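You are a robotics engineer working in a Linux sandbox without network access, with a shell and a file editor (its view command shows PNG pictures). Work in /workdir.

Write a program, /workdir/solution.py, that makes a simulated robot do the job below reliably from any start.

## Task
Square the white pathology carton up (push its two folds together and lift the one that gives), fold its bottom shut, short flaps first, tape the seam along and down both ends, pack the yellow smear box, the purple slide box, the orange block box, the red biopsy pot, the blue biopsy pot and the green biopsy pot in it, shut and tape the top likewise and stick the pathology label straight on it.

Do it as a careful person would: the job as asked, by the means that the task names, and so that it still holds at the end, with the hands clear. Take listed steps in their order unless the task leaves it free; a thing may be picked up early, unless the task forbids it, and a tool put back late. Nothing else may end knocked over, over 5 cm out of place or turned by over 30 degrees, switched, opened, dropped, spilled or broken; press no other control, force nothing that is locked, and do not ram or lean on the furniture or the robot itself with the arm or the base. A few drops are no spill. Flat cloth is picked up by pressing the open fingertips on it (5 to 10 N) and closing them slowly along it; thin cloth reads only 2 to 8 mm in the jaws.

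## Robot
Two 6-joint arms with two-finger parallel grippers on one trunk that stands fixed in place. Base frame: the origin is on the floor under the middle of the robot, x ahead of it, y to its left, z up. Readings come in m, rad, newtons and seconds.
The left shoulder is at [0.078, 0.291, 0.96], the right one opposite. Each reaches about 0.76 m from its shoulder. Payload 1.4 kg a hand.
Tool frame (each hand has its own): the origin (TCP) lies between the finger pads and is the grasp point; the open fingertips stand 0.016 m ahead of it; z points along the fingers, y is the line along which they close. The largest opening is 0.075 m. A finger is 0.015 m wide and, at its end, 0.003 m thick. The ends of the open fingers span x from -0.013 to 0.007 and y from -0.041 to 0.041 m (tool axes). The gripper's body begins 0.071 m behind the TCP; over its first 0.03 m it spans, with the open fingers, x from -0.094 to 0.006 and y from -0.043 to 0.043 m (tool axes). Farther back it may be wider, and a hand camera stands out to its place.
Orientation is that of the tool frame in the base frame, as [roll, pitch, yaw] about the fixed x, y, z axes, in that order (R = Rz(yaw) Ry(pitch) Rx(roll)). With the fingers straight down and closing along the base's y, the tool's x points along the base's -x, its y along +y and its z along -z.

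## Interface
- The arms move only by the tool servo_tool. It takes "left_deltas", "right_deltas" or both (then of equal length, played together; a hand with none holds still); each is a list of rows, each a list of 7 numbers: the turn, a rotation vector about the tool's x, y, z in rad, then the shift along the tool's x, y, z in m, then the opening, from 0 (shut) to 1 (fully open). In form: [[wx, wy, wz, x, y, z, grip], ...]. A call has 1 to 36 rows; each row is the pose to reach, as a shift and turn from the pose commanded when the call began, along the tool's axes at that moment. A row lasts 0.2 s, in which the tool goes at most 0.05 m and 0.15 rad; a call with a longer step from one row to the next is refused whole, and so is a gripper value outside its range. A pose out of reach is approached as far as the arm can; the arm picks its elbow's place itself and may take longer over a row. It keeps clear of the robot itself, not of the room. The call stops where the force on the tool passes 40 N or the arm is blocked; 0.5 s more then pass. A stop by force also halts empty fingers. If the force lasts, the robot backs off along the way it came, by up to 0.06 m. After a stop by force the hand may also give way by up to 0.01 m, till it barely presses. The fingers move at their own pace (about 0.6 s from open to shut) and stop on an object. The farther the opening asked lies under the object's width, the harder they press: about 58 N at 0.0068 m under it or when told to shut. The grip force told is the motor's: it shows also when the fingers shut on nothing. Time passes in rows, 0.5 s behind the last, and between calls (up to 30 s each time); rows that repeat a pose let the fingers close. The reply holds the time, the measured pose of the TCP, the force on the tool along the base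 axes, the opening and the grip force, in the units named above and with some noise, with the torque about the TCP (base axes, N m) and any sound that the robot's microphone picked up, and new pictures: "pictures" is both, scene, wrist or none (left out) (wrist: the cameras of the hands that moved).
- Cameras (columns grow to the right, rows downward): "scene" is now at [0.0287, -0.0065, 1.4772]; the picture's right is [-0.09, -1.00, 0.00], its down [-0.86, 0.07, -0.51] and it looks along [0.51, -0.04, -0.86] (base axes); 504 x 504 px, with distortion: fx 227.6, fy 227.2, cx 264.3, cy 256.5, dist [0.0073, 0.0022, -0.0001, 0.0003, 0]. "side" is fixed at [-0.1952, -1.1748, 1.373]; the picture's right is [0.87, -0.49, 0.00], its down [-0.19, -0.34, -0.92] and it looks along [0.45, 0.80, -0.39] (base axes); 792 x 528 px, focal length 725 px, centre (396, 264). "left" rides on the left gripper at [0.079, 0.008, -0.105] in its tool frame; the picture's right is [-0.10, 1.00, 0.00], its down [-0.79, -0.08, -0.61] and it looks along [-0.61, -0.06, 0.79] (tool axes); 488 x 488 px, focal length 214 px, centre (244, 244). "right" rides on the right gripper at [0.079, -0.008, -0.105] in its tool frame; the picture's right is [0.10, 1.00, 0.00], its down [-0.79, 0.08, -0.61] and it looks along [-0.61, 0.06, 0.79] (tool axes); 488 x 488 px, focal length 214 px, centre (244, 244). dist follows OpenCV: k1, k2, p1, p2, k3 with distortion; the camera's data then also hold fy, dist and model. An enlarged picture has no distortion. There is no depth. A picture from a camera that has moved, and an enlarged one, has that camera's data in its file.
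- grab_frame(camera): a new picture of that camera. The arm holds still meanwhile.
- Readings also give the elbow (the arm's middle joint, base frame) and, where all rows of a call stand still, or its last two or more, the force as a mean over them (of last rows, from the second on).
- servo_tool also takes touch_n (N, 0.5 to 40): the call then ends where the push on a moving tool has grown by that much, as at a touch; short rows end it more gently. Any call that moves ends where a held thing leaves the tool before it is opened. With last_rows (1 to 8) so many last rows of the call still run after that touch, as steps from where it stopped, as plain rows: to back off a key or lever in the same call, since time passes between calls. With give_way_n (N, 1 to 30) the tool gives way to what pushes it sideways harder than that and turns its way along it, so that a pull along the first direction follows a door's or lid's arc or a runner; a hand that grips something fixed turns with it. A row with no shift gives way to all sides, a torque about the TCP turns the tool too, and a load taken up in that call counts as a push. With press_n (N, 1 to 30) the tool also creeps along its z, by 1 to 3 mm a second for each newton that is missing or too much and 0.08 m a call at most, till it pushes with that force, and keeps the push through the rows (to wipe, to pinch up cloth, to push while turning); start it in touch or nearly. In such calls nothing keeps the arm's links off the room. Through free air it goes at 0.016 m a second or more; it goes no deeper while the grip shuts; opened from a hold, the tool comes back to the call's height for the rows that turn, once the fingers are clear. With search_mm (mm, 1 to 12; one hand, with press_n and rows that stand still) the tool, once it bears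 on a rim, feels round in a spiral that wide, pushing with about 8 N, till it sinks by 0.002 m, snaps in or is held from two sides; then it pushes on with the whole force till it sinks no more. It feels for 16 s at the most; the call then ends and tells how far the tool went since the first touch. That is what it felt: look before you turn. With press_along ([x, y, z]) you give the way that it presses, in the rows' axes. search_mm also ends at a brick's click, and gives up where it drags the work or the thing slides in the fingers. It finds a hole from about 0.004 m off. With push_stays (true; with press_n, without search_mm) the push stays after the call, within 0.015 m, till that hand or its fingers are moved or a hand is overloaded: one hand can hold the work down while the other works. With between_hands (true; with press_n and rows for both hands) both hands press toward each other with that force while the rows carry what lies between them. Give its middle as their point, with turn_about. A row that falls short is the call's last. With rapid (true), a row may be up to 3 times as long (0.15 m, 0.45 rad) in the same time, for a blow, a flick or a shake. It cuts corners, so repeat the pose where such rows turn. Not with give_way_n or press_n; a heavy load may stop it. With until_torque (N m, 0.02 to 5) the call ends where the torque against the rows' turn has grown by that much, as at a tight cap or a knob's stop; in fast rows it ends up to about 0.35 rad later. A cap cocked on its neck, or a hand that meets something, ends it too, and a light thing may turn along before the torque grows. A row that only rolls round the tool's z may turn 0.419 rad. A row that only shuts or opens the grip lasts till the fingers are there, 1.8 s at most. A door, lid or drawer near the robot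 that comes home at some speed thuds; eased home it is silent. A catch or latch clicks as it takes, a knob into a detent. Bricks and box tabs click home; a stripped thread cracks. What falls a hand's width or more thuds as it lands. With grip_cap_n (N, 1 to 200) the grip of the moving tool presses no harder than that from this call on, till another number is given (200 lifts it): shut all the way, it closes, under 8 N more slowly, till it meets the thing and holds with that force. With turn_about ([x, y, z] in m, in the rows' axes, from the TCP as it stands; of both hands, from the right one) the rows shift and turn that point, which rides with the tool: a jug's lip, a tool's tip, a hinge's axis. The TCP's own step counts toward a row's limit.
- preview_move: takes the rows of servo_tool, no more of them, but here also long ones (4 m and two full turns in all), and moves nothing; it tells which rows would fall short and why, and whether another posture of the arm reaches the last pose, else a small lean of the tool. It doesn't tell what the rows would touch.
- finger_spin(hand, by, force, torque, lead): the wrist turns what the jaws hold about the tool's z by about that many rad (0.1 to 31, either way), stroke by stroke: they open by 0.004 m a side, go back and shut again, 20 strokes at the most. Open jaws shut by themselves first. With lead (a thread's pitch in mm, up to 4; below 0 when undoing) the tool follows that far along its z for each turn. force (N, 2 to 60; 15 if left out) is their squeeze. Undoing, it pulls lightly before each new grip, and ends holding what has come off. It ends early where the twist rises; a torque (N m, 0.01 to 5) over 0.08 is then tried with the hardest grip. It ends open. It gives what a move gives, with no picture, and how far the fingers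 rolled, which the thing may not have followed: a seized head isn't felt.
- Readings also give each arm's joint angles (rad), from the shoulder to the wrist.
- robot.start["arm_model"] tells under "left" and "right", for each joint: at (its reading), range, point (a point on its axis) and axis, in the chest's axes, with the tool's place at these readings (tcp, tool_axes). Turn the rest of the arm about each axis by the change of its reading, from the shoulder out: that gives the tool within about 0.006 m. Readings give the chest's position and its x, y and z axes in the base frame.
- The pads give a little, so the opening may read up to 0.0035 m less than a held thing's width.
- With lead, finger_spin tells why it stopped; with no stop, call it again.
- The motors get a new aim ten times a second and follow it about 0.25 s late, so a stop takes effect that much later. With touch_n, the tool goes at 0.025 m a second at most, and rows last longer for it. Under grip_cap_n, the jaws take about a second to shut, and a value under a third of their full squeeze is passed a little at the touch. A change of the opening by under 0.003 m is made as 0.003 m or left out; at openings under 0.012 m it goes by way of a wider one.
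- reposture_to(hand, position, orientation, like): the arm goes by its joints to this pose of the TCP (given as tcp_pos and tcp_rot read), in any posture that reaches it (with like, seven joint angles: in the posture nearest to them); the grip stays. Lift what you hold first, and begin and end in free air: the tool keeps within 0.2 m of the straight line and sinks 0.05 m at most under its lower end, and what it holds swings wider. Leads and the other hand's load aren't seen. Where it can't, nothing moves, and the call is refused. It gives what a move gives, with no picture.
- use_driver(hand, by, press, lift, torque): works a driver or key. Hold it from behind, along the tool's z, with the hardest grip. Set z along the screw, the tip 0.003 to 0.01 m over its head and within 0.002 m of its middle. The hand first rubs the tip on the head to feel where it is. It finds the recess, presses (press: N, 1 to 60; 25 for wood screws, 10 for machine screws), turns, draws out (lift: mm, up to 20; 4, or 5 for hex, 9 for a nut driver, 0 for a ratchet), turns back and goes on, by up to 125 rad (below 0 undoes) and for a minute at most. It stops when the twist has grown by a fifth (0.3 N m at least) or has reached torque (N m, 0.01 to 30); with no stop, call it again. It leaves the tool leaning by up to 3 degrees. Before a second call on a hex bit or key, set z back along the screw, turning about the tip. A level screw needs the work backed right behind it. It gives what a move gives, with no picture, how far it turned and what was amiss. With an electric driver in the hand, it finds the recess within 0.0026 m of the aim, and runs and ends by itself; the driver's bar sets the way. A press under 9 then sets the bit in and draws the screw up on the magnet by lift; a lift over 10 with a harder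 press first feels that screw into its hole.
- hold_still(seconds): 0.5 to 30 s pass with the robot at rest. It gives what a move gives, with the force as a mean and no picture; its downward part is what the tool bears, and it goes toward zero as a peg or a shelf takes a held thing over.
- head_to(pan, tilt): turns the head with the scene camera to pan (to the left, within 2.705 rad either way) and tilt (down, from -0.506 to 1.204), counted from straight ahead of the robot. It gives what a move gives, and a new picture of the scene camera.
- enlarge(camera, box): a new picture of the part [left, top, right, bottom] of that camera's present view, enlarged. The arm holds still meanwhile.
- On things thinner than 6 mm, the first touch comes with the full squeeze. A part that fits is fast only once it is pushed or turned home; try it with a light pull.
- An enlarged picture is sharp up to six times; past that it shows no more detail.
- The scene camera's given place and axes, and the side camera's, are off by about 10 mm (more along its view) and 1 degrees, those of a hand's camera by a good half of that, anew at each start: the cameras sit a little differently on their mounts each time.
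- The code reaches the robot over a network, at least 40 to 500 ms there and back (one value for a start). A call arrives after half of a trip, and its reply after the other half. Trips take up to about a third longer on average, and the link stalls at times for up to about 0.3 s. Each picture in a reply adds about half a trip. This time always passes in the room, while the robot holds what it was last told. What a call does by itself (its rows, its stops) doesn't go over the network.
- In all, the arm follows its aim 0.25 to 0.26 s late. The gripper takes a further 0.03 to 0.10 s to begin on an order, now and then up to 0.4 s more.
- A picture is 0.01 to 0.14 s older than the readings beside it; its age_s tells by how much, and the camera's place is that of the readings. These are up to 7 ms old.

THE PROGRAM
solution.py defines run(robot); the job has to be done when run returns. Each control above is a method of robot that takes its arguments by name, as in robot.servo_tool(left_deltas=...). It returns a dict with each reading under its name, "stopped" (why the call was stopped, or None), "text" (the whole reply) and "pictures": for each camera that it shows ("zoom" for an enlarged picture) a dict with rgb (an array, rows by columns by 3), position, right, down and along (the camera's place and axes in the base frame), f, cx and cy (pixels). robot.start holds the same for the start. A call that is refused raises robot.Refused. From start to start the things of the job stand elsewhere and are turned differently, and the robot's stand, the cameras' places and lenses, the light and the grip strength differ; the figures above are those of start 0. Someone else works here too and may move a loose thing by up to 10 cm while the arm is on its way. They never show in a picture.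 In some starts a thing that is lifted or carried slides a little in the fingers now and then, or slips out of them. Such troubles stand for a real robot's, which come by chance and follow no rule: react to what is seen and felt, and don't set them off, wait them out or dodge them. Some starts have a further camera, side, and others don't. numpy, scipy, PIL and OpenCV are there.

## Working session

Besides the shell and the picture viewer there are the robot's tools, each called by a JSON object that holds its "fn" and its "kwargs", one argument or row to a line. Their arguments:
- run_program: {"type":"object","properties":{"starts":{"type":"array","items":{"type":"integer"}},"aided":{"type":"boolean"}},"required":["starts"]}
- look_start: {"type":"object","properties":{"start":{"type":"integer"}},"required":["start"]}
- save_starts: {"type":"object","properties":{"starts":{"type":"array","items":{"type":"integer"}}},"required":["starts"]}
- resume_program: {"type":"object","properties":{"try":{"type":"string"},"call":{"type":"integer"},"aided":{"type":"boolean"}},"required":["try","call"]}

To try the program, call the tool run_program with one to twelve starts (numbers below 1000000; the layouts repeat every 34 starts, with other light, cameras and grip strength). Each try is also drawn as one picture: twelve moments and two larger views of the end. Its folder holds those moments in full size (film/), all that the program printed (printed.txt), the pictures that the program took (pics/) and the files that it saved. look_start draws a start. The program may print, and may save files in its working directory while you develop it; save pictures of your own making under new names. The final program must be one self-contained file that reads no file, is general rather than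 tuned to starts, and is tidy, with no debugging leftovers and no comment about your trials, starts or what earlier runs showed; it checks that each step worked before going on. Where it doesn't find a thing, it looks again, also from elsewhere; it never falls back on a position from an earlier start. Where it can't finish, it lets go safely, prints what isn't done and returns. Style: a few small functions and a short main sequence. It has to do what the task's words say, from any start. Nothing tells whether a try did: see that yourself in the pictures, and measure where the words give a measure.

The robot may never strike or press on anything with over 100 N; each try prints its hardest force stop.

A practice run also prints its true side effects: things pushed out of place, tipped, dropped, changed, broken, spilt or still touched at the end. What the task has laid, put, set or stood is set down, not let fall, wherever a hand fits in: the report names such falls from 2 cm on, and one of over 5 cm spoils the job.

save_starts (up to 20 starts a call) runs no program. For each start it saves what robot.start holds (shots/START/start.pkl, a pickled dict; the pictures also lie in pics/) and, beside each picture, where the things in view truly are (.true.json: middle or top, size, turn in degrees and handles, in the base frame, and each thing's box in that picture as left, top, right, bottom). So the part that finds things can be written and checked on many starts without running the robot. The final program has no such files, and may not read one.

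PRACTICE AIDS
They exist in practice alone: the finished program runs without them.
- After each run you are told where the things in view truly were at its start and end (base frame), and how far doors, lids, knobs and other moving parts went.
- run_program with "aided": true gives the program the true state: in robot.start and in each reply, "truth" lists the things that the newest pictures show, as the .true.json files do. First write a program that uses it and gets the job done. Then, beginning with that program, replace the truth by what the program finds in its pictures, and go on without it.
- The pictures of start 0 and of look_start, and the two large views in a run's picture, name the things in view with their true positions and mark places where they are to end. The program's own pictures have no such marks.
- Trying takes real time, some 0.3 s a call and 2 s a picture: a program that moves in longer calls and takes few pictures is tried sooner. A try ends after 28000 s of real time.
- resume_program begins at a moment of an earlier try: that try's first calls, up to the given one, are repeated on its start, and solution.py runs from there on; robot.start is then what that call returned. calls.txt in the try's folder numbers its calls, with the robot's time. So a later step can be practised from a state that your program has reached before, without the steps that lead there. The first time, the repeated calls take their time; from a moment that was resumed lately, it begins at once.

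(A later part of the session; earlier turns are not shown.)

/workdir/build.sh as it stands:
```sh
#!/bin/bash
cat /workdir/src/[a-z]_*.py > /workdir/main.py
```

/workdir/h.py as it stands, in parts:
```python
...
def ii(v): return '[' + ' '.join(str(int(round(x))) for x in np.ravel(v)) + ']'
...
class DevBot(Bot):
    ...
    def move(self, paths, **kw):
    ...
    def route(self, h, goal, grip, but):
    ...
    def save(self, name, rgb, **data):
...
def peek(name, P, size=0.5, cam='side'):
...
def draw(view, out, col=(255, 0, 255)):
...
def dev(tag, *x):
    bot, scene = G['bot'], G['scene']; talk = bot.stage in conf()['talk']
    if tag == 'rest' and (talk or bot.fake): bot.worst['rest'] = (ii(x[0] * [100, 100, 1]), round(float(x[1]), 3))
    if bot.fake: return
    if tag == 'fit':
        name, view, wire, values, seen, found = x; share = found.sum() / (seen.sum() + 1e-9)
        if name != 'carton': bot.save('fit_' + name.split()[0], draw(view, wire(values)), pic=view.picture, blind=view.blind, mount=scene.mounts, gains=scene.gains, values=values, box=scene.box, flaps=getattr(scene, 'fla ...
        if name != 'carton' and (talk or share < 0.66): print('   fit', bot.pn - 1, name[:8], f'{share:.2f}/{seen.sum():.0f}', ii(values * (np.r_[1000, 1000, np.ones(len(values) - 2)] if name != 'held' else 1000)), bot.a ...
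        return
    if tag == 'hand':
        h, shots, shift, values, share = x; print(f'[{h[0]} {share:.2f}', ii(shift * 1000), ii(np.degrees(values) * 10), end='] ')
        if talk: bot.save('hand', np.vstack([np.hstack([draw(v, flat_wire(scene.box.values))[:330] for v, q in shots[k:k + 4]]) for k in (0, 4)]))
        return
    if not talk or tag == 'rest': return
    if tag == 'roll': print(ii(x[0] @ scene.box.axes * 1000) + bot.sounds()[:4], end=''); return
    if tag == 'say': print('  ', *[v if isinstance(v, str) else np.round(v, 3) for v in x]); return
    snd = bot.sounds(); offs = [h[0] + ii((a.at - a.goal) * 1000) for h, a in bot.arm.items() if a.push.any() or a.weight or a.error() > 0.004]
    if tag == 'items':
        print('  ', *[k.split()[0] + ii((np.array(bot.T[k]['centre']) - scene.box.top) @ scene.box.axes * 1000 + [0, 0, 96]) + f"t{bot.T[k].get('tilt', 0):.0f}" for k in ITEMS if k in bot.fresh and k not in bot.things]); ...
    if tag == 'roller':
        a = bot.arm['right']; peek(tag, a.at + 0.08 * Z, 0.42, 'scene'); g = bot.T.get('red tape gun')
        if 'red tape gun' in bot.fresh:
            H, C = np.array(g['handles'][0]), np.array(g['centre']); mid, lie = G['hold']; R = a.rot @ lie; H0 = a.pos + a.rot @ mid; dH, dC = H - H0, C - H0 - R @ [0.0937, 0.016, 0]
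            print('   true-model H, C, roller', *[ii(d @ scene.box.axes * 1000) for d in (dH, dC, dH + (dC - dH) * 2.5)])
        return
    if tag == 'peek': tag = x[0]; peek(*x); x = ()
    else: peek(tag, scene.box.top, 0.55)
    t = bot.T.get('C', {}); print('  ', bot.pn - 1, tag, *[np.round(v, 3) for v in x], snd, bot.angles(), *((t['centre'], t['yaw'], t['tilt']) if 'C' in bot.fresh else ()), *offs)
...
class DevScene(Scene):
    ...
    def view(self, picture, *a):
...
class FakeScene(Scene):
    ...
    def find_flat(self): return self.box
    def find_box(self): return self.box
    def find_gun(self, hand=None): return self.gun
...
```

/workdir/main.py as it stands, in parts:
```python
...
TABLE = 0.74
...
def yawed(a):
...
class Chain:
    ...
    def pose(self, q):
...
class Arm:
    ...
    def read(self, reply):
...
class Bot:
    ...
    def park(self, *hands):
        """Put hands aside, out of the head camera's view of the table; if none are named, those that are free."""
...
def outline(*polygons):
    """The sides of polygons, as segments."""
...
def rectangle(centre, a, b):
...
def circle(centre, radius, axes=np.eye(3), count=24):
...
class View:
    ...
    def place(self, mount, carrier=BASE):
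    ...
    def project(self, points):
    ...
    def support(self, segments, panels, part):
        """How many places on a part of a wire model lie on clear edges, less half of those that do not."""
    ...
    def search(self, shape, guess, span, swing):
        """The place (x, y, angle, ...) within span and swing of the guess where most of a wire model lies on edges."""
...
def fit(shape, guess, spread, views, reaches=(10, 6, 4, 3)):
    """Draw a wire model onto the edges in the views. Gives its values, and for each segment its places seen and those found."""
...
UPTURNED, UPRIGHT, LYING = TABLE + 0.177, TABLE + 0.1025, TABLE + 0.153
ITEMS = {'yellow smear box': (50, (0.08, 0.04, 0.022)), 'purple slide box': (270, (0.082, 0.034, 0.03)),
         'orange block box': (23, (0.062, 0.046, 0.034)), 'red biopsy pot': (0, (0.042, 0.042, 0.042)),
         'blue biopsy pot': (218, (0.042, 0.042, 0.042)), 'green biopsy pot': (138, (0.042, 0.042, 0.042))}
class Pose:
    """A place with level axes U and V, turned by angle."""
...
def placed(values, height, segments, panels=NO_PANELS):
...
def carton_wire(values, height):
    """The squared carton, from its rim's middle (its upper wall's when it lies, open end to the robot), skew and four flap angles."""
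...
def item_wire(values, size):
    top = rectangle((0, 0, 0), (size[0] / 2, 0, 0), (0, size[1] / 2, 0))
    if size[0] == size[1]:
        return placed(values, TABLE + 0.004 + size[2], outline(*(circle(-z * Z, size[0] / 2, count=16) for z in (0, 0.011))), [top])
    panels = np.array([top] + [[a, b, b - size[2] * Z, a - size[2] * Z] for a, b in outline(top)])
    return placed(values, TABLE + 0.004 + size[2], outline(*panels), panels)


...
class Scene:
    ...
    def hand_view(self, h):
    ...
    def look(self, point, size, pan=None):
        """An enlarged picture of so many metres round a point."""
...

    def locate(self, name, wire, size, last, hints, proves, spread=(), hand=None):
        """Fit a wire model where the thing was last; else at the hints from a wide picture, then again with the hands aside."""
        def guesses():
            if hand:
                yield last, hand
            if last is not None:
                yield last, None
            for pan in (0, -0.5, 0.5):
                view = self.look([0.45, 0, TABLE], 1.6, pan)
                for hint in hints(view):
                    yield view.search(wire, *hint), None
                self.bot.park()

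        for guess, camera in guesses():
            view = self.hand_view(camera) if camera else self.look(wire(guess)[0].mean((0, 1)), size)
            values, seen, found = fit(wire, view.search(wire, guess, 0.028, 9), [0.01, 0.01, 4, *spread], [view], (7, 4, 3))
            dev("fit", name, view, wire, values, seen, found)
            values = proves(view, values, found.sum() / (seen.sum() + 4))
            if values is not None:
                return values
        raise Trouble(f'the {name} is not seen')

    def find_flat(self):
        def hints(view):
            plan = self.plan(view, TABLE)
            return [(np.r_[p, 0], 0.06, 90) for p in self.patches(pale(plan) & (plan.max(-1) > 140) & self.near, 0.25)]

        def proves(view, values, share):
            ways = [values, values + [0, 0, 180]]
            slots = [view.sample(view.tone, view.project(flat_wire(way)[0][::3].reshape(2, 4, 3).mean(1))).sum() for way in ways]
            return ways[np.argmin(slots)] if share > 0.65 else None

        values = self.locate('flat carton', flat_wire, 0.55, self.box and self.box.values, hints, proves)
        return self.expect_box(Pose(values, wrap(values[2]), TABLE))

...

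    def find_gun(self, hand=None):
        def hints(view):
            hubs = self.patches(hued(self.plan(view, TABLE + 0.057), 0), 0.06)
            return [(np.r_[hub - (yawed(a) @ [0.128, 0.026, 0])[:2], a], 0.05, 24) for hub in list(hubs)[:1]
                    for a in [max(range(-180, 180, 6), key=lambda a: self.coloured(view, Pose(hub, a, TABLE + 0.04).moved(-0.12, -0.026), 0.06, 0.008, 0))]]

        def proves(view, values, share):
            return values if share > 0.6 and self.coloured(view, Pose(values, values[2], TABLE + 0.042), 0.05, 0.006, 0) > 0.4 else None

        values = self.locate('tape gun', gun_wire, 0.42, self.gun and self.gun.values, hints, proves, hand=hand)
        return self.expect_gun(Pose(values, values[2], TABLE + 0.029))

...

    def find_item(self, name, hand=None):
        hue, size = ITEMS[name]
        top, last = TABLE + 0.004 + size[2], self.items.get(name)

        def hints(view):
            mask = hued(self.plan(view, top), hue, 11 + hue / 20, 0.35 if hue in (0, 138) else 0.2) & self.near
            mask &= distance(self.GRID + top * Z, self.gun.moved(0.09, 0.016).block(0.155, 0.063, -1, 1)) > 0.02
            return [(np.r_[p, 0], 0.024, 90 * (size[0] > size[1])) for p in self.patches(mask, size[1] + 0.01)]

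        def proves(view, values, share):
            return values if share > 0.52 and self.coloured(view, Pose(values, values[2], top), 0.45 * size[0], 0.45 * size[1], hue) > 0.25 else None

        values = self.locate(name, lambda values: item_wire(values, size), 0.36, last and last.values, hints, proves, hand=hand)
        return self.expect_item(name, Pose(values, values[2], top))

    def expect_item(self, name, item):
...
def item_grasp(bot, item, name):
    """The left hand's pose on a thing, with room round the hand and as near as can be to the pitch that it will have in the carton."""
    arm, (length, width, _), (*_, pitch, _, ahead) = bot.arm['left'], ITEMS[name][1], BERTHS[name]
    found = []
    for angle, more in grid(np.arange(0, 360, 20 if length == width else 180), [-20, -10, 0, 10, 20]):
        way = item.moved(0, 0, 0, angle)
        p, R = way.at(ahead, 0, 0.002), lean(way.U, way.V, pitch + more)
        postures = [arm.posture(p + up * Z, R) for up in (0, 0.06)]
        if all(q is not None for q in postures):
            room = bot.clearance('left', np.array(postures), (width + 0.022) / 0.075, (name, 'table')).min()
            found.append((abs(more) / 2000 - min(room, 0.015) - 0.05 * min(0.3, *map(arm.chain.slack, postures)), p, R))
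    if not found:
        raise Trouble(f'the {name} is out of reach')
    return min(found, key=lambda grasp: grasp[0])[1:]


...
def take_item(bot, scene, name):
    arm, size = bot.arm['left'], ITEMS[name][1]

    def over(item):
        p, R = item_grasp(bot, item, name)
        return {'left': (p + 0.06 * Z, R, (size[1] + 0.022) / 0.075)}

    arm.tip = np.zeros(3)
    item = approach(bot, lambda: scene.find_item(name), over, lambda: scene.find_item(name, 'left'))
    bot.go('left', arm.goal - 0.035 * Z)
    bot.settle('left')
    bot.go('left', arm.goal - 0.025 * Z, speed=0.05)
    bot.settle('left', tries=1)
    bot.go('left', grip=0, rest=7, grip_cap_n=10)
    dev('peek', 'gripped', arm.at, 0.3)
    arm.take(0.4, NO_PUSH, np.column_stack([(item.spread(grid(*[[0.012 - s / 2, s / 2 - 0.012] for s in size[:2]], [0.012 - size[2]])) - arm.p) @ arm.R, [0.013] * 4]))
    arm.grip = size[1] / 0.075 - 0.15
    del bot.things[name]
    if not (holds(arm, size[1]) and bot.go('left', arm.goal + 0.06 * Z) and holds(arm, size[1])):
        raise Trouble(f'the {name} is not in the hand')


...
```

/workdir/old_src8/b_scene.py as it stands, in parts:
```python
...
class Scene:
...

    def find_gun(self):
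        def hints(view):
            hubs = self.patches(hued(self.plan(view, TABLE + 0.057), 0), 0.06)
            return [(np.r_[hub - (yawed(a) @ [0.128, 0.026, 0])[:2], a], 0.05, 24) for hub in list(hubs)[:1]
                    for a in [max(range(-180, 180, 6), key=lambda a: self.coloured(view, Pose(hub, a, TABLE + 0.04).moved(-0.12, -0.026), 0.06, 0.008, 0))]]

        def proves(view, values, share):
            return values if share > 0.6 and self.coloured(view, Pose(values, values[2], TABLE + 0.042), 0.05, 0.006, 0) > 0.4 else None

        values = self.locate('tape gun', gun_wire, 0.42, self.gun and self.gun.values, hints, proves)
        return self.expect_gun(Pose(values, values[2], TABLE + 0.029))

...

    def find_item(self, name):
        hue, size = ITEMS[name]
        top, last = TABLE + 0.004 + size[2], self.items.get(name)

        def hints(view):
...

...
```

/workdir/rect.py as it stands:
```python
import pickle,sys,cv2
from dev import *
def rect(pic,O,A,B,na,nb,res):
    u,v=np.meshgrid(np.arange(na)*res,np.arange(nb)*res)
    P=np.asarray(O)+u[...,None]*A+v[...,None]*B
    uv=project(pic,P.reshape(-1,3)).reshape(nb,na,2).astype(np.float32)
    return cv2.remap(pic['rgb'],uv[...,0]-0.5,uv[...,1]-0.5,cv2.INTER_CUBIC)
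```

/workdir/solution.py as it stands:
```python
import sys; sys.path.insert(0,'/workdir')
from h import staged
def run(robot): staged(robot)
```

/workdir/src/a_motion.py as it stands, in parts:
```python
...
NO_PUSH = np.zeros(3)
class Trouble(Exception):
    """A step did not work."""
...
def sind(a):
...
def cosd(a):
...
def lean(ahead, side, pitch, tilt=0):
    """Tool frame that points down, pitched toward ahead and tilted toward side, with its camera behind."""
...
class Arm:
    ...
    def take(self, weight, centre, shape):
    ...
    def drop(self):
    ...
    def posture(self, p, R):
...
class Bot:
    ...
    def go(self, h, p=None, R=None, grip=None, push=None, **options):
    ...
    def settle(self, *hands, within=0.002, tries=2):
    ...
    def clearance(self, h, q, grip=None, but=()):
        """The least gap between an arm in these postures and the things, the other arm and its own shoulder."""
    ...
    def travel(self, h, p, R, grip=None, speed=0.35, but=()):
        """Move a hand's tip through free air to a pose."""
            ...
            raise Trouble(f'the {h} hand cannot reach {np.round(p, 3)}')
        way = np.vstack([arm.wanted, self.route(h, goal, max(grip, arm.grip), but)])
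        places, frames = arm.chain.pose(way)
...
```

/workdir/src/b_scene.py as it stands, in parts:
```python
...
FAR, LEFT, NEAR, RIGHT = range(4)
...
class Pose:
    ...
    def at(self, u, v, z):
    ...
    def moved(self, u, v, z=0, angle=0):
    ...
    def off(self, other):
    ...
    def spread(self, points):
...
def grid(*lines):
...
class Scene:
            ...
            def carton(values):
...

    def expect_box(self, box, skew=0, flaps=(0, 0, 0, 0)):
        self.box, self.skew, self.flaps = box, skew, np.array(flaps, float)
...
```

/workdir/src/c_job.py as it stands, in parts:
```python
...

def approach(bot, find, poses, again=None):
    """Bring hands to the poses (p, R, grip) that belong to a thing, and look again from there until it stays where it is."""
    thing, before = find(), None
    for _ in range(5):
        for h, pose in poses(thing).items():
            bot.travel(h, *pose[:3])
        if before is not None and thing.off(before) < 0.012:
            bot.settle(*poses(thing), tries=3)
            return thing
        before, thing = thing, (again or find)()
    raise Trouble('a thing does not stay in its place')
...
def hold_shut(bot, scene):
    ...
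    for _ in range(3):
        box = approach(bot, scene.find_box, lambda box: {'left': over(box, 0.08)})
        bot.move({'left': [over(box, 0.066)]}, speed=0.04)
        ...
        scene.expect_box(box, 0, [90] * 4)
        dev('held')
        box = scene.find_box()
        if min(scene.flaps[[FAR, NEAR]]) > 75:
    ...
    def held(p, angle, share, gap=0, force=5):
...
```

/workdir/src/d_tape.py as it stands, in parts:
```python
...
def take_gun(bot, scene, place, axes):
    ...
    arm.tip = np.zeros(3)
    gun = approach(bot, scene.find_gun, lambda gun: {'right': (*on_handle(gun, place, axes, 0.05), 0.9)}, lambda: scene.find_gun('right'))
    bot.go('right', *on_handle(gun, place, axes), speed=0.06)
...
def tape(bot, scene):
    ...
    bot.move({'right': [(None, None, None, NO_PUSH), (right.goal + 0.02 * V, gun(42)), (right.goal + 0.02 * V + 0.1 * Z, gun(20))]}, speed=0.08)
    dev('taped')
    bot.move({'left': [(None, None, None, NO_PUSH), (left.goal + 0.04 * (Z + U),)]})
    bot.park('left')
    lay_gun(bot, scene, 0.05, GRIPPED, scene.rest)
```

View /workdir/v/a.png

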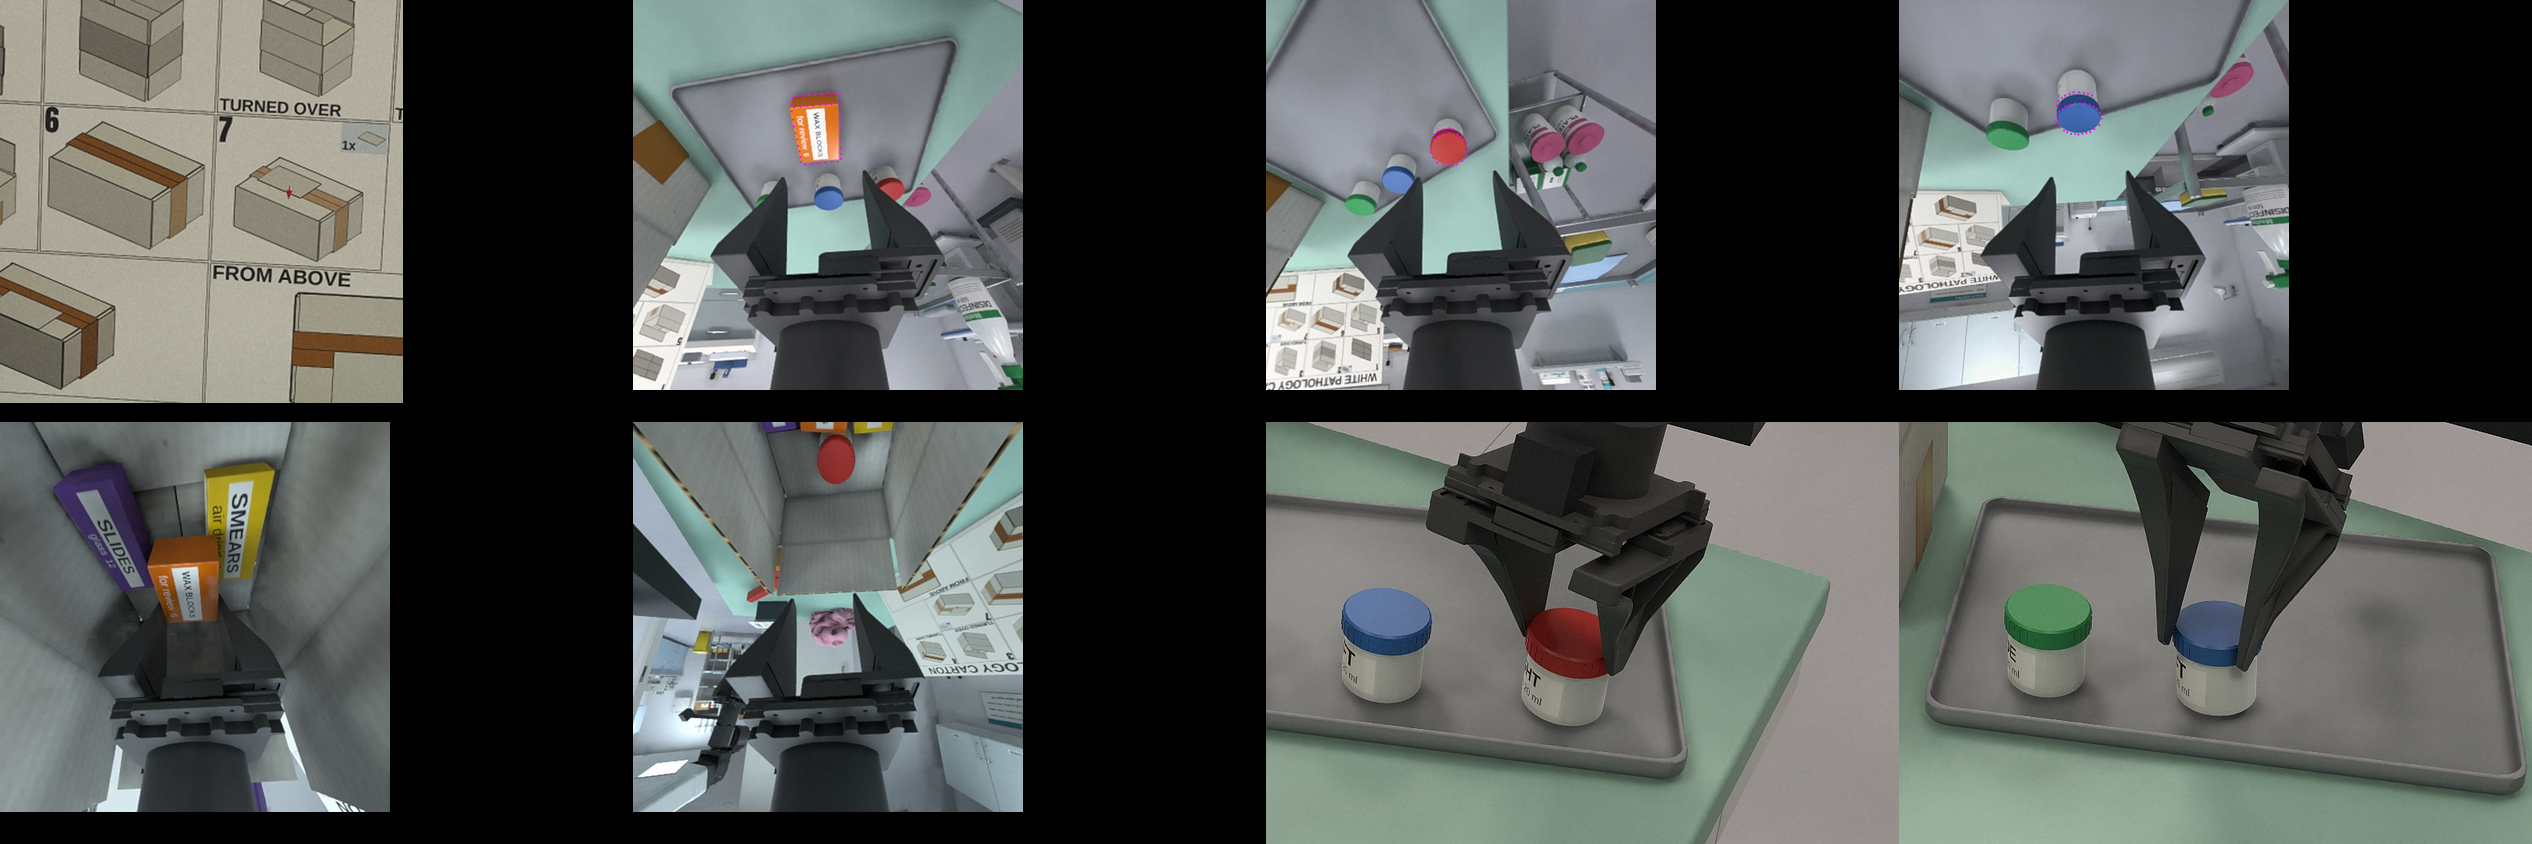

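```bash
cd /workdir && cat > s8.py <<'E'
import pickle, sys, glob
from h import *
bot, scene = pickle.load(open('runs/092_start31/ck_stand2.pkl','rb'))
print('mount', scene.mounts['left'], 'offs', np.degrees(bot.arm['left'].told.zero-bot.arm['left'].chain.zero))
def load(f,h='left'):
    D=pickle.load(open(f,'rb')); arm=bot.arm[h]
    for k,(q,w) in D['q'].items(): bot.arm[k].q=q; bot.arm[k].grip=w/0.075
    v=scene.view(D['pic'],h,arm.told.pose(arm.q)); v.place(scene.mounts[h],arm.chain.pose(arm.q)); return v,D
ims=[]
if __name__=='__main__':
  for n,name in ((2,'yellow smear box'),(11,'purple slide box'),(18,'orange block box'),(19,'orange block box'),(27,'red biopsy pot'),(29,'red biopsy pot'),(38,'blue biopsy pot')):
    v,D=load(glob.glob(f'runs/093_start31/p{n:03d}*.pkl')[0]); size=ITEMS[name][1]
    wire=lambda x:[np.asarray(p)+x[3]*Z for p in item_wire(x,size)]
    x,seen,found=fit(wire,np.r_[D['values'],0],[.01,.01,4,.01],[v],(10,7,4,3)); t=D['truth'].get(name,{})
    print(name,ii(x*[1000,1000,1,1000]),t.get('centre'),t.get('size'),f'{found.sum()/seen.sum():.2f}')
    u,w=v.project(wire(x)[0].mean((0,1))).astype(int); ims.append(cv2.resize(draw(v,wire(x))[max(w-70,0):w+70,u-70:u+70],(280,280)))
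  big=[]
  for n in (7,16,24,34):
    v,D=load(glob.glob(f'runs/093_start31/p{n:03d}*.pkl')[0]); t=D['truth']['C']; a=t['yaw']+90; c=np.array(t['centre'])-0.0765*yawed(a)[:,0]
    wire=lambda x:[np.asarray(p)+x[8]*Z for p in carton_wire(x[:8],UPRIGHT)]
    x,seen,found=fit(wire,np.r_[c[:2],a,0,0,0,0,0,0],[.01,.01,3,1,3,3,3,3,.01],[v],(20,14,10,7,4,3))
    print(n,ii((np.r_[x[:2]-c[:2],x[8]])@yawed(a)*1000),np.round(x[2]-a,1),ii(x[3:8]),f'{found.sum()/seen.sum():.2f}/{seen.sum()}'); big.append(draw(v,wire(x)))
  Image.fromarray(np.vstack([np.hstack(ims)[:,:1952],np.hstack(big)])).save('v/a.png')
E
python s8.py
```

```text
mount [ 0.001  0.003 -0.007  0.012  0.019 -0.011] offs [-0.578 -0.733  1.642 -0.438  0.158  0.582]
yellow smear box [341 219 24 -8] [0.347, 0.215, 0.755] [0.08, 0.04, 0.022] 1.00
purple slide box [274 375 24 -7] [0.283, 0.373, 0.759] [0.082, 0.034, 0.03] 1.00
orange block box [308 298 18 -10] [0.315, 0.294, 0.761] [0.062, 0.046, 0.034] 1.00
orange block box [308 298 18 -10] [0.315, 0.294, 0.761] [0.062, 0.046, 0.034] 1.00
red biopsy pot [356 413 0 1] [0.371, 0.408, 0.765] [0.042, 0.042, 0.042] 0.85
red biopsy pot [355 414 -9 1] [0.371, 0.408, 0.765] [0.042, 0.042, 0.042] 0.77
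blue biopsy pot [398 334 15 -7] [0.403, 0.33, 0.765] [0.042, 0.042, 0.042] 1.00
7 [5 -6 -5] 0.2 [1 -4 0 -3 0] 0.88/480
16 [4 -5 -5] 0.1 [1 -2 0 -3 -1] 0.92/506
24 [4 -5 -4] 0.4 [1 -5 0 -3 -1] 0.87/531
34 [2 -2 -2] 0.3 [1 -4 0 0 1] 0.91/523
```

View /workdir/v/a.png

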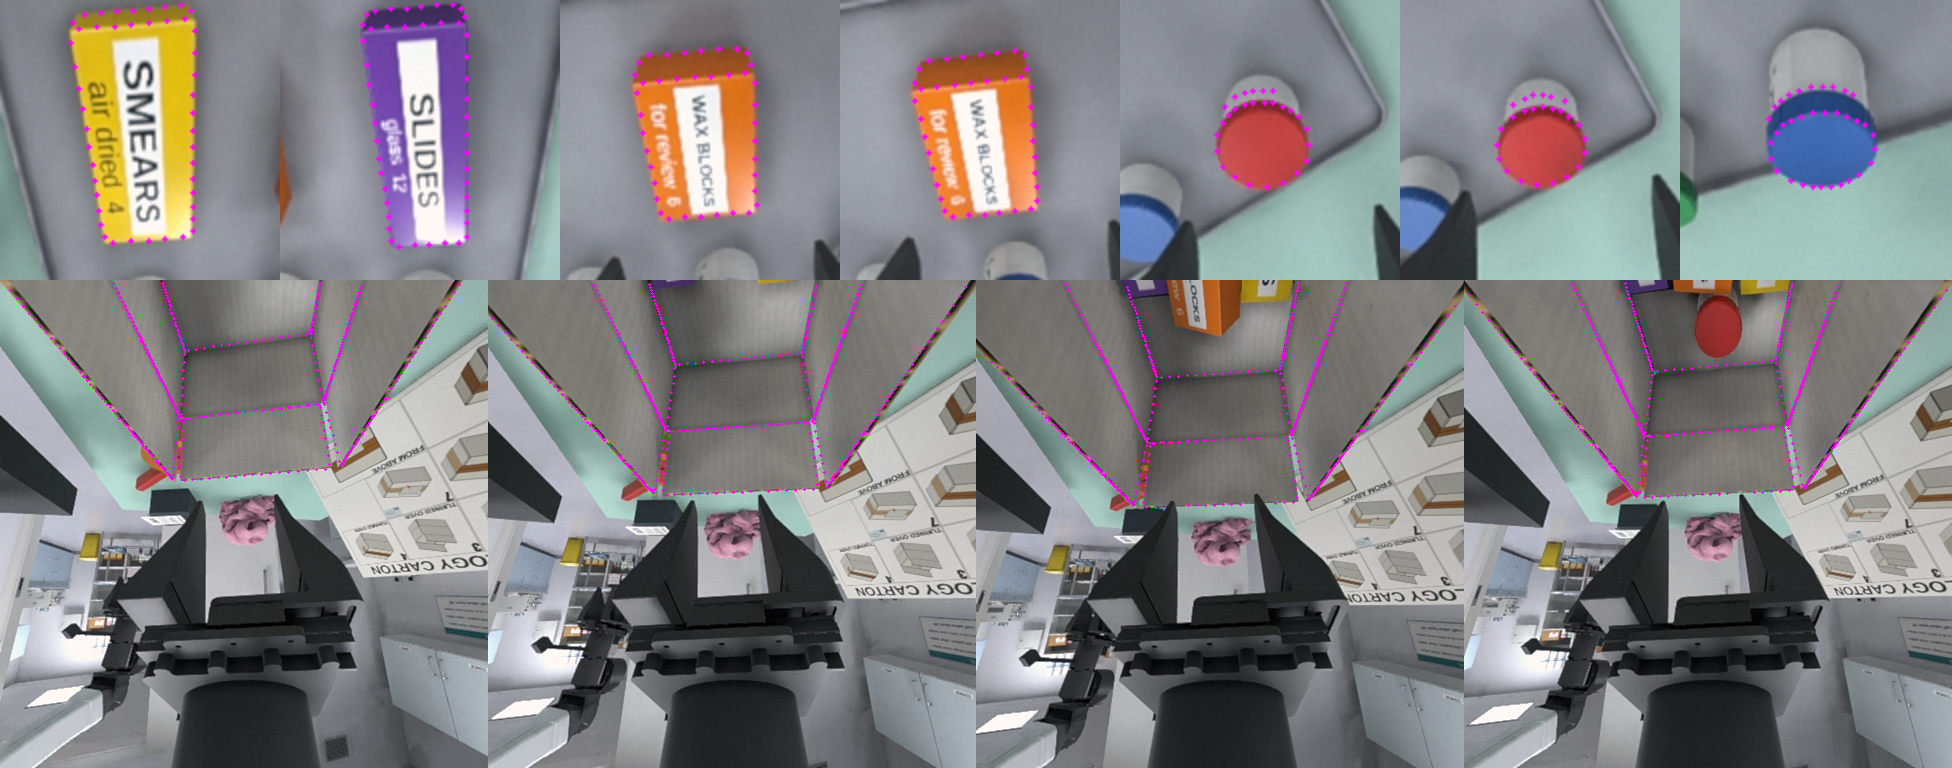

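```bash
cd /workdir && python - <<'E'
p='/workdir/src/b_scene.py'; s=open(p).read()
s=s.replace('''    def locate(self, name, wire, size, last, hints, proves, spread=(), hand=None):
        """Fit a wire model where the thing was last; else at the hints from a wide picture, then again with the hands aside."""
        def guesses():
            if hand:
                yield last, hand
            if last is not None:
                yield last, None
            for pan in (0, -0.5, 0.5):
                view = self.look([0.45, 0, TABLE], 1.6, pan)
                for hint in hints(view):
                    yield view.search(wire, *hint), None
                self.bot.park()

        for guess, camera in guesses():
            view = self.hand_view(camera) if camera else self.look(wire(guess)[0].mean((0, 1)), size)
''','''    def close_up(self, h, wire, pose):
        """A thing's pose as this arm has it, from the hand's own camera; None if it is not there."""
        view = self.hand_view(h)

        def raised(values):
            return [part + values[3] * Z for part in wire(values[:3])]

        fits = [fit(raised, view.search(raised, np.r_[pose.values, up], 0.016, 3), [0.008, 0.008, 3, 0.008], [view], (9, 6, 4, 3)) for up in (-0.008, 0, 0.008)]
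        values, seen, found = max(fits, key=lambda result: 2 * result[2].sum() - result[1].sum())
        dev('fit', 'close', view, raised, values, seen, found)
        if found.sum() > 0.72 * (seen.sum() + 4) and abs(values[3]) < 0.022:
            return Pose(values, values[2], pose.top[2] + values[3])

    def locate(self, name, wire, size, last, hints, proves, spread=()):
        """Fit a wire model where the thing was last; else at the hints from a wide picture, then again with the hands aside."""
        def guesses():
            if last is not None:
                yield last
            for pan in (0, -0.5, 0.5):
                view = self.look([0.45, 0, TABLE], 1.6, pan)
                for hint in hints(view):
                    yield view.search(wire, *hint)
                self.bot.park()

        for guess in guesses():
            view = self.look(wire(guess)[0].mean((0, 1)), size)
''')
s=s.replace("def find_item(self, name, hand=None):\n","def find_item(self, name):\n").replace("hints, proves, hand=hand)","hints, proves)").replace("def find_gun(self, hand=None):","def find_gun(self):")
s=s.replace('''        return placed(values, TABLE + 0.004 + size[2], outline(*(circle(-z * Z, size[0] / 2, count=16) for z in (0, 0.011))), [top])
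''','''        rings = [circle(-z * Z, r, count=16) for z, r in ((0, 0.021), (0.011, 0.021), (0.042, 0.0195))]
        inside = [rectangle(-0.021 * Z, 0.0205 * yawed(a)[0], 0.021 * Z) for a in (0, 45, 90, 135)]
        return placed(values * [1, 1, 0], TABLE + 0.004 + size[2], outline(*rings), inside)
''')
s=s.replace("return self.expect_item(name, Pose(values, values[2], top))","return self.expect_item(name, Pose(values, values[2] * (size[0] > size[1]), top))")
open(p,'w').write(s)
E
./build.sh; cat > s9.py <<'E'
from s8 import *
import main
main.dev=lambda *a: L.append(a)
ims=[]
for n,name in ((2,'yellow smear box'),(11,'purple slide box'),(18,'orange block box'),(27,'red biopsy pot'),(28,'red biopsy pot'),(29,'red biopsy pot'),(38,'blue biopsy pot')):
    v,D=load(glob.glob(f'runs/093_start31/p{n:03d}*.pkl')[0]); size=ITEMS[name][1]; L=[]; scene.hand_view=lambda h:v; t=D['truth'][name]; t0=time.time()
    r=scene.close_up('left',lambda x:item_wire(x,size),Pose(t['centre'],t['yaw'],TABLE+.004+size[2])); _,_,_,wire,x,seen,found=L[0]
    print(name,ii(x*[1000,1000,1,1000]),t.get('centre'),f'{found.sum()/seen.sum():.2f}/{seen.sum()}',r is not None,round(time.time()-t0,1))
    u,w=v.project(wire(x)[0].mean((0,1))).astype(int); ims.append(cv2.resize(draw(v,wire(x))[max(w-50,0):w+50,u-50:u+50],(250,250)))
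Image.fromarray(np.hstack(ims[3:])).save('v/a.png')
E
python s9.py
```

```text
mount [ 0.001  0.003 -0.007  0.012  0.019 -0.011] offs [-0.578 -0.733  1.642 -0.438  0.158  0.582]
yellow smear box [341 219 24 -7] [0.347, 0.215, 0.755] 1.00/87 True 0.8
purple slide box [274 375 24 -8] [0.283, 0.373, 0.759] 1.00/88 True 0.6
orange block box [308 298 18 -10] [0.315, 0.294, 0.761] 1.00/72 True 0.6
red biopsy pot [363 411 19 -5] [0.371, 0.408, 0.765] 0.88/40 True 0.7
red biopsy pot [362 414 19 -4] [0.371, 0.408, 0.765] 0.85/40 True 0.7
red biopsy pot [364 412 19 -8] [0.371, 0.408, 0.765] 0.89/35 True 0.7
blue biopsy pot [401 335 19 -8] [0.403, 0.33, 0.765] 0.94/49 True 0.7
```

```bash
cd /workdir && python - <<'E'
p='/workdir/src/c_job.py'; s=open(p).read()
s=s.replace('''def approach(bot, find, poses, again=None):''','''def approach(bot, find, poses, close_up=lambda: None):''')
s=s.replace("before, thing = thing, (again or find)()","before, thing = thing, close_up() or find()").replace("thing.off(before) < 0.012:","thing.off(before) < 0.025:")
s=s.replace("""        box = approach(bot, scene.find_box, lambda box: {'left': over(box, 0.08)})""","""        box = approach(bot, lambda: scene.find_box(FAR, NEAR), lambda box: {'left': over(box, 0.08)})""")
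s=s.replace("""        dev('held')
        box = scene.find_box()""","""        dev('held')
        box = scene.find_box(FAR, NEAR)""")
open(p,'w').write(s)
p='/workdir/src/b_scene.py'; s=open(p).read()
a=s.index("    def find_box(self):"); b=s.index("    def expect_box")
s=s[:a]+'''    def find_box(self, *doubtful):
        """The squared carton, with its skew and the angles of its flaps; the doubtful flaps are looked for at every angle."""
        height = self.box.top[2]
        guess = np.r_[self.box.values, self.skew, self.flaps]

        def wire(values):
            return carton_wire(values, height)

        def proves(view, values, share):
            for k in 4 + np.array(doubtful if share > 0.6 else range(-1, 4), int):
                tried, part = (np.arange(-36, 37, 2), slice(None)) if k == 3 else (np.arange(-18, 110, 3), slice(8 * k - 32, 8 * k - 29))
                scores = [view.support(*wire(np.r_[values[:k], a, values[k + 1:]]), part) for a in tried]
                values[k] = tried[np.argmax((np.array(scores) + 3) * (1 + (k > 3) * np.exp(-((tried - guess[k]) / 12) ** 2)))]
            values, seen, found = fit(wire, values, [0.005, 0.005, 2, 2, 3, 3, 3, 3], [view], (4, 3))
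            dev("fit", "carton2", view, wire, values, seen, found)
            return values if found.sum() > 0.6 * (seen.sum() + 10) else None

        values = self.locate('carton', wire, 0.46, guess, lambda view: [(guess, 0.13, 45)], proves, (3, 6, 6, 6, 6))
        return self.expect_box(Pose(values, values[2], height), values[3], values[4:])

    def box_close_up(self, h):
        return self.close_up(h, lambda values: carton_wire(np.r_[values, self.skew, self.flaps], self.box.top[2]), self.box)

'''+s[b:]
open(p,'w').write(s)
p='/workdir/src/d_tape.py'; s=open(p).read()
s=s.replace("lambda: scene.find_gun('right'))","lambda: scene.close_up('right', gun_wire, scene.gun))")
s=s.replace("""    dev('taped')
""","""    dev('taped')
    scene.expect_box(box, 0, [90] * 4)
""")
open(p,'w').write(s)
p='/workdir/src/a_motion.py'; s=open(p).read()
s=s.replace("""        way = np.vstack([arm.wanted, self.route(""","""        self.settle(h, within=0.014)
        way = np.vstack([arm.wanted, self.route(""")
open(p,'w').write(s)
p='/workdir/h.py'; s=open(p).read()
s=s.replace("def find_box(self): return self.box","def find_box(self, *a): return self.box\n    def close_up(self, h, wire, pose): return pose")
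s=s.replace("if name != 'held' else 1000)","if name not in ('held', 'close') else 1000 if name == 'held' else [1000, 1000, 1, 1000])")
open(p,'w').write(s)
E
cat > src/e_pack.py <<'E'


# ---------------------------------------------------------------- the contents

PAD = np.array([-0.005, 0, 0.004])
# For each thing: its place in the carton (u, v), the hand's pitch and tilt there, and how far ahead of its middle it is held.
BERTHS = {'yellow smear box': (0.039, -0.026, 11, 18, 0.026), 'purple slide box': (-0.039, -0.026, 11, -16, 0.026),
          'orange block box': (-0.002, -0.026, 11, 0, 0.018), 'red biopsy pot': (-0.002, -0.028, 13, 0, 0),
          'blue biopsy pot': (0.032, -0.076, 41, 16, 0), 'green biopsy pot': (-0.032, -0.076, 41, -16, 0)}


def item_grasp(bot, item, name):
    """The left hand's pose on a thing, with room round the hand and as near as can be to the pitch that it will have in the carton."""
    arm, (length, width, _), (*_, pitch, _, ahead) = bot.arm['left'], ITEMS[name][1], BERTHS[name]
    found = []
    for angle, more in grid(np.arange(0, 360, 20 if length == width else 180), [-20, -10, 0, 10, 20]):
        way = item.moved(0, 0, 0, angle)
        p, R = way.at(ahead, 0, -0.004), lean(way.U, way.V, pitch + more)
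        postures = [arm.posture(p + up * Z, R) for up in (0, 0.06)]
        if all(q is not None for q in postures):
            room = bot.clearance('left', np.array(postures), (width + 0.022) / 0.075, (name, 'table')).min()
            found.append((abs(more) / 2000 - min(room, 0.015) - 0.05 * min(0.3, *map(arm.chain.slack, postures)), p, R))
    if not found:
        raise Trouble(f'the {name} is out of reach')
    return min(found, key=lambda grasp: grasp[0])[1:]


def holds(arm, width):
    return abs(arm.width - width) < 0.006


def take_item(bot, scene, name):
    arm, size = bot.arm['left'], ITEMS[name][1]

    def over(item):
        p, R = item_grasp(bot, item, name)
        return {'left': (p + 0.05 * Z, R, (size[1] + 0.022) / 0.075)}

    arm.tip = PAD
    bot.travel('left', *over(scene.items[name])['left'])
    item = approach(bot, lambda: close_up() or scene.find_item(name), over) if (close_up := lambda: scene.close_up('left', lambda values: item_wire(values, size), scene.items[name])) else None
    bot.go('left', arm.goal - 0.05 * Z, speed=0.06)
    bot.settle('left')
    bot.go('left', grip=0, rest=7, grip_cap_n=10)
    dev('peek', 'gripped', arm.at, 0.3)
    corners = item.spread(grid(*[[0.012 - s / 2, s / 2 - 0.012] for s in size[:2]], [0.012 - size[2]]))
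    arm.take(0.4, NO_PUSH, np.column_stack([(corners - arm.p) @ arm.R, [0.013] * 4]))
    del bot.things[name]
    if not (holds(arm, size[1]) and bot.go('left', arm.goal + 0.06 * Z) and holds(arm, size[1])):
        raise Trouble(f'the {name} is not in the hand')


def put_item(bot, scene, name):
    """Lower the held thing down the middle of the carton, lean it toward its place and set it down."""
    arm, (_, width, height), (u, v, pitch, tilt, _) = bot.arm['left'], ITEMS[name][1], BERTHS[name]
    low = (height - 0.004) * cosd(tilt) + width / 2 * sind(abs(tilt))

    def way_down(box):
        steps = [(0, -0.065, 0.24, 38, 0), (0, -0.065, 0.15, 38, 0), (0, min(v, -0.055), 0.09, max(pitch, 30), 0),
                 (0.6 * u, min(v, -0.034), low + 0.025, max(pitch, 16), 0.7 * tilt), (u, v, low, pitch, tilt)]
        if name == 'red biopsy pot':
            steps[2:] = (u, -0.066, 0.09, 35, 0), (u, -0.066, low + 0.012, 35, 0), (u, v, low + 0.006, pitch, 0)
        return [(box.at(u, v, z - 0.096), lean(-box.V, box.U, pitch, tilt), None) for u, v, z, pitch, tilt in steps]

    way = way_down(approach(bot, scene.find_box, lambda box: {'left': way_down(box)[0]}, lambda: scene.box_close_up('left')))
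    for part in (way[1:3], way[3:4]):
        bot.move({'left': part}, speed=0.08, spin=0.4)
        bot.settle('left', within=0.003, tries=1)
    bot.move({'left': way[4:]}, speed=0.04, spin=0.3)
    dev('peek', 'low', arm.at, 0.3, 'left')
    if not holds(arm, width):
        raise Trouble(f'the {name} has slipped out of the hand')
    arm.drop()
    bot.go('left', grip=(width + 0.009) / 0.075, rest=4, grip_cap_n=200)
    bot.move({'left': [(arm.goal - 0.02 * arm.R[:, 2],), way[2], *way[1::-1]]}, speed=0.1)
    dev('peek', 'packed', arm.at, 0.3, 'left')
    dev('items')


def pack(bot, scene):
    for name in ITEMS:
        take_item(bot, scene, name)
        put_item(bot, scene, name)
    bot.park()
E
python - <<'E'
p='/workdir/src/e_pack.py'; s=open(p).read()
a=s.index("    bot.travel('left', *over(scene.items[name])"); b=s.index("    bot.go('left', arm.goal - 0.05 * Z")
s=s[:a]+"""    item = approach(bot, lambda: scene.find_item(name), over,
                    lambda: scene.close_up('left', lambda values: item_wire(values, size), scene.items[name]), scene.items[name])
"""+s[b:]
s=s.replace("        way = item.moved(0, 0, 0, angle)\n","        way = Pose(item.top, angle + item.angle * (length > width), item.top[2])\n")
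open(p,'w').write(s)
p='/workdir/src/c_job.py'; s=open(p).read()
s=s.replace("close_up=lambda: None):","close_up=lambda: None, known=None):").replace("thing, before = find(), None\n    for _ in range(5):","thing, before = known or find(), None\n    for _ in range(5):")
open(p,'w').write(s)
E
./go.sh "runs/092_start31 stand2" pack "pack" 31
```

```text
== pack lgap=0.021@take_ite:1444 lslack=0.471@put_item:1471 detour=1.8@take_ite:1442 10.9s
```

```bash
cd /workdir && ./go.sh "runs/092_start31 stand2" gunback "pack,shorts2,longs2,tape2" 31 && python - <<'E'
p='/workdir/h.py'; s=open(p).read()
s=s.replace("if name != 'carton' and (talk or share < 0.66):","if name != 'carton' and (talk and name != 'carton2' or share < 0.7):")
s=s.replace("    if tag == 'peek': tag = x[0]; peek(*x); x = ()\n","    if tag == 'peek': peek(*x); print('  ', bot.pn - 1, x[0], *offs[:1], end=''); return\n")
open(p,'w').write(s)
E
```

```text
== pack lgap=0.021@take_ite:1444 lslack=0.471@put_item:1471 detour=1.8@take_ite:1442 10.8s
== shorts2 lgap=0.036@fold_sho:1146 lslack=0.454@plough:1131 rgap=-0.005@plough:1129 rslack=0.507@plough:1131 detour=1.1@plough:1122 0.7s
== shift2 lgap=0.133@leave_fl:1171 lslack=0.574@leave_fl:1171 0.1s
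== longs2 lgap=0.021@fold_lon:1193 lslack=0.237@fold_lon:1196 rgap=0.055@fold_lon:1192 rslack=0.63@fold_lon:1195 0.2s
== tape2 detour=1.0@hold_shu:1214 lgap=0.05@tape:1388 lslack=0.547@tape:1400 rgap=0.028@roll_alo:1340 rslack=0.211@roll_alo:1340 0.6s
== gunback rgap=0.047@lay_gun:1300 rslack=0.793@lay_gun:1302 0.2s
```

{"fn": "resume_program", "kwargs": {
  "try": "runs/092_start31",
  "call": 435,
  "aided": true
}}

```text
start 31: the program ran to its end; ended at 1405 s after 344 calls; force stops 1, the hardest at 40 N; side effects: lab gun is still touched; picture: runs/094_start31/film.png
truly, at the start (base frame, m): white pathology carton middle [0.418, -0.034, 0.742], turned -77.0 degrees; yellow smear box middle [0.347, 0.215, 0.755], turned 24.0 degrees; white pathology carton inside top [0.375, -0.044, 0.818], turned -77.0 degrees; purple slide box middle [0.283, 0.373, 0.759], turned 25.0 degrees; orange block box middle [0.315, 0.294, 0.761], turned 18.0 degrees; red biopsy pot middle [0.371, 0.408, 0.765], turned 22.0 degrees; blue biopsy pot middle [0.403, 0.33, 0.765], turned 22.0 degrees; green biopsy pot middle [0.435, 0.251, 0.765], turned 22.0 degrees; pathology label middle [0.34, -0.571, 0.815], turned -72.0 degrees; specimen tray middle [0.352, 0.309, 0.746], turned 22.0 degrees; white pathology carton left bottom flap middle [0.328, -0.019, 0.748], turned to 0.0 degrees (shut 90.0, open 0.0); white pathology carton front bottom flap middle [0.332, -0.054, 0.742], turned to 0.0 degrees (shut 90.0, open 0.0); white pathology carton left wall middle [0.41, 0.0, 0.748], turned to 2.0 degrees (shut 90.0, open 0.0); white pathology carton back bottom flap middle [0.366, -0.2, 0.751], turned to 0.0 degrees (shut 90.0, open 0.0); white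 pathology carton back wall middle [0.453, -0.18, 0.751], turned to 178.0 degrees (shut 90.0, open 0.0); white pathology carton left top flap middle [0.493, 0.02, 0.748], turned to 0.0 degrees (shut 90.0, open 0.0)
truly, at the end (base frame, m): white pathology carton middle [0.553, 0.024, 0.792], turned -39.0 degrees; yellow smear box middle [0.532, 0.003, 0.758], turned -40.0 degrees; white pathology carton inside top [0.505, -0.036, 0.748], turned -39.0 degrees; purple slide box middle [0.469, -0.072, 0.761], turned -39.0 degrees; orange block box middle [0.501, -0.035, 0.76], turned -38.0 degrees; red biopsy pot middle [0.535, -0.094, 0.767], turned 146.0 degrees; blue biopsy pot middle [0.593, -0.054, 0.768], turned -22.0 degrees; green biopsy pot middle [0.503, -0.047, 0.798], turned 48.0 degrees; pathology label middle [0.34, -0.571, 0.815], turned -72.0 degrees; red tape gun middle [0.599, -0.113, 0.964], turned 142.0 degrees; white pathology carton front top flap middle [0.529, -0.005, 0.846], turned to 86.2 degrees (shut 90.0, open 0.0); white pathology carton left top flap middle [0.449, 0.01, 0.839], turned to 89.5 degrees (shut 90.0, open 0.0); white pathology carton back top flap middle [0.482, -0.067, 0.845], turned to 86.5 degrees (shut 90.0, open 0.0); white pathology carton right top flap middle [0.563, -0.083, 0.839], turned to 89.5 degrees (shut 90.0, open 0.0); white pathology carton right wall middle [0.593, -0.107, 0.792], turned to 89.0 degrees (shut 90.0, open 0.0); white pathology carton left wall middle [0.419, 0.034, 0.792], turned to 89.0 degrees (shut 90.0, open 0.0)
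truly, parts that move: white pathology carton left bottom flap turns from 90 (shut) to 0 (open) degrees: 0 at the start, 0 to 89.9 on the way, 89.7 at the end; white pathology carton front bottom flap turns from 90 (shut) to 0 (open) degrees: 0 at the start, 0 to 90.2 on the way, 90 at the end; white pathology carton left wall turns from 90 (shut) to 0 (open) degrees: 2 at the start, 2 to 89 on the way, 89 at the end; white pathology carton back bottom flap turns from 90 (shut) to 0 (open) degrees: 0 at the start, 0 to 90.2 on the way, 90 at the end; white pathology carton back wall turns from 90 (shut) to 0 (open) degrees: 178 at the start, 91 to 178 on the way, 91 at the end; white pathology carton left top flap turns from 90 (shut) to 0 (open) degrees: 0 at the start, -1.2 to 147.6 on the way, 89.5 at the end; disinfectant spray trigger turns from 0 (shut) to 22 (open) degrees: -0 at the start, -0 to -0 on the way, -0 at the end; white pathology carton front top flap turns from 90 (shut) to 0 (open) degrees: -0.4 at the start, -1.5 to 90.3 on the way, 86.2 at the end
packed l[-2 -3 -12]   yellow[45 -8 11]t0 purple[-42 3 14]t3
   fit 12 close 1.00/79 [309 298 18 -11] 
   13 gripped r[0 4 -7]   fit 15 close 0.94/461 [428 14 19 -2] 
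   16 low l[5 -8 15]   17 packed l[-4 -2 -18]   yellow[39 2 12]t0 purple[-58 7 14]t3 orange[-8 -11 16]t4
   fit 18 close 0.90/50 [364 411 -12 -6] 
   19 gripped r[-1 5 -6]   fit 21 close 0.93/465 [421 12 18 -1] 
   22 low l[8 -13 9]   23 packed l[0 -6 -17]   yellow[48 -1 11]t0 purple[-49 0 14]t3 orange[-3 -2 14]t0 red[9 -66 21]t0
   fit 24 close 0.92/52 [402 333 3 -9] 
   25 gripped r[-1 5 -5]   fit 27 close 0.92/453 [423 9 18 -4] 
   28 low l[8 -7 14]   29 packed l[2 5 -27]   yellow[39 11 12]t0 purple[-58 11 14]t3 orange[-9 11 14]t0 red[-16 -60 22]t86 blue[32 -72 22]t0
   fit 30 close 0.98/47 [437 258 -9 -9] 
   31 gripped l[1 -3 0]   fit 33 close 0.94/474 [415 15 19 0] 
   34 low l[14 -16 34]   35 packed l[4 3 -24]   yellow[50 -4 12]t0 purple[-47 2 14]t3 orange[2 -2 14]t0 red[-26 -62 20]t86 blue[40 -87 22]t0 green[-11 -10 52]t86
== pack 607
   38 ploughed  btf=1 ftf=-0 lbf=90 ltf=-1 lw=89 rbf=90 rtf=93 rw=89 [0.489, 0.037, 0.792] -74.0 90 r[-4 -4 -7]
   41 ploughed  btf=1 ftf=-0 lbf=90 ltf=85 lw=89 rbf=90 rtf=49 rw=89 [0.489, 0.037, 0.792] -74.0 90 l[-5 4 0] r[1 -2 2]
   44 overfolded  bbf=90 bw=91 fbf=90 ltf=148 lw=89 rbf=90 rtf=130 rw=89 [0.489, 0.037, 0.792] -74.0 90 l[-4 17 -6] r[-6 -2 -2]
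== shorts2 665
== shift2 680    49 84  btf=-3 bw=92 fbf=90 ftf=78 ltf=89 lw=88 rtf=89 [0.547, 0.03, 0.793] -38.0 90 l[2 0 6] r[4 -1 -6]
   50 rest.  btf=-1 bw=92 ftf=45 ltf=88 lw=88 rtf=85 rw=88 [0.546, 0.029, 0.793] -38.0 90 r[4 0 -5]
   53 84  bbf=90 btf=79 bw=91 fbf=90 ftf=45 ltf=89 lw=89 [0.558, 0.021, 0.792] -39.0 90 l[10 -2 4] r[2 2 -7]
   54 rest.  bbf=90 btf=45 bw=91 fbf=90 ftf=44 ltf=87 lw=89 [0.553, 0.024, 0.793] -38.0 90 l[3 -1 2] r[2 3 -7]
== longs2 726
   57 held  bbf=90 btf=90 bw=91 fbf=90 ftf=90 ltf=90 lw=89 [0.554, 0.024, 0.793] -39.0 90 l[-4 4 -9] r[1 3 -7]
   fit 59 tape gun 0.85/150 [322 -388 56] 
   fit 60 close 0.96/146 [319 -388 56 -7] 
   NOTE 754 tape2 ['stopped in row 1 (right hand): the force on the tool passed its limit at 40 N (the readings are from after the stop); the commanded pose is now the measured one']
   fit 61 held 0.74/80 [3 0 6 -4 -21 3] 
   true-model H, C, roller [-3 -3 3] [-1 0 4] [3 3 5]
[-3 -3 -25][0 -2 3]rip,[0 -3 -6][-1 -3 -4][-1 -2 0]rip[-4 9 2]rip[-1 1 0][-1 -11 0][1 2 0]rip[0 -3 0]rip[-1 1 0]ripFAIL tape2 tape:1378 settle:309 a hand is held up call 779
```

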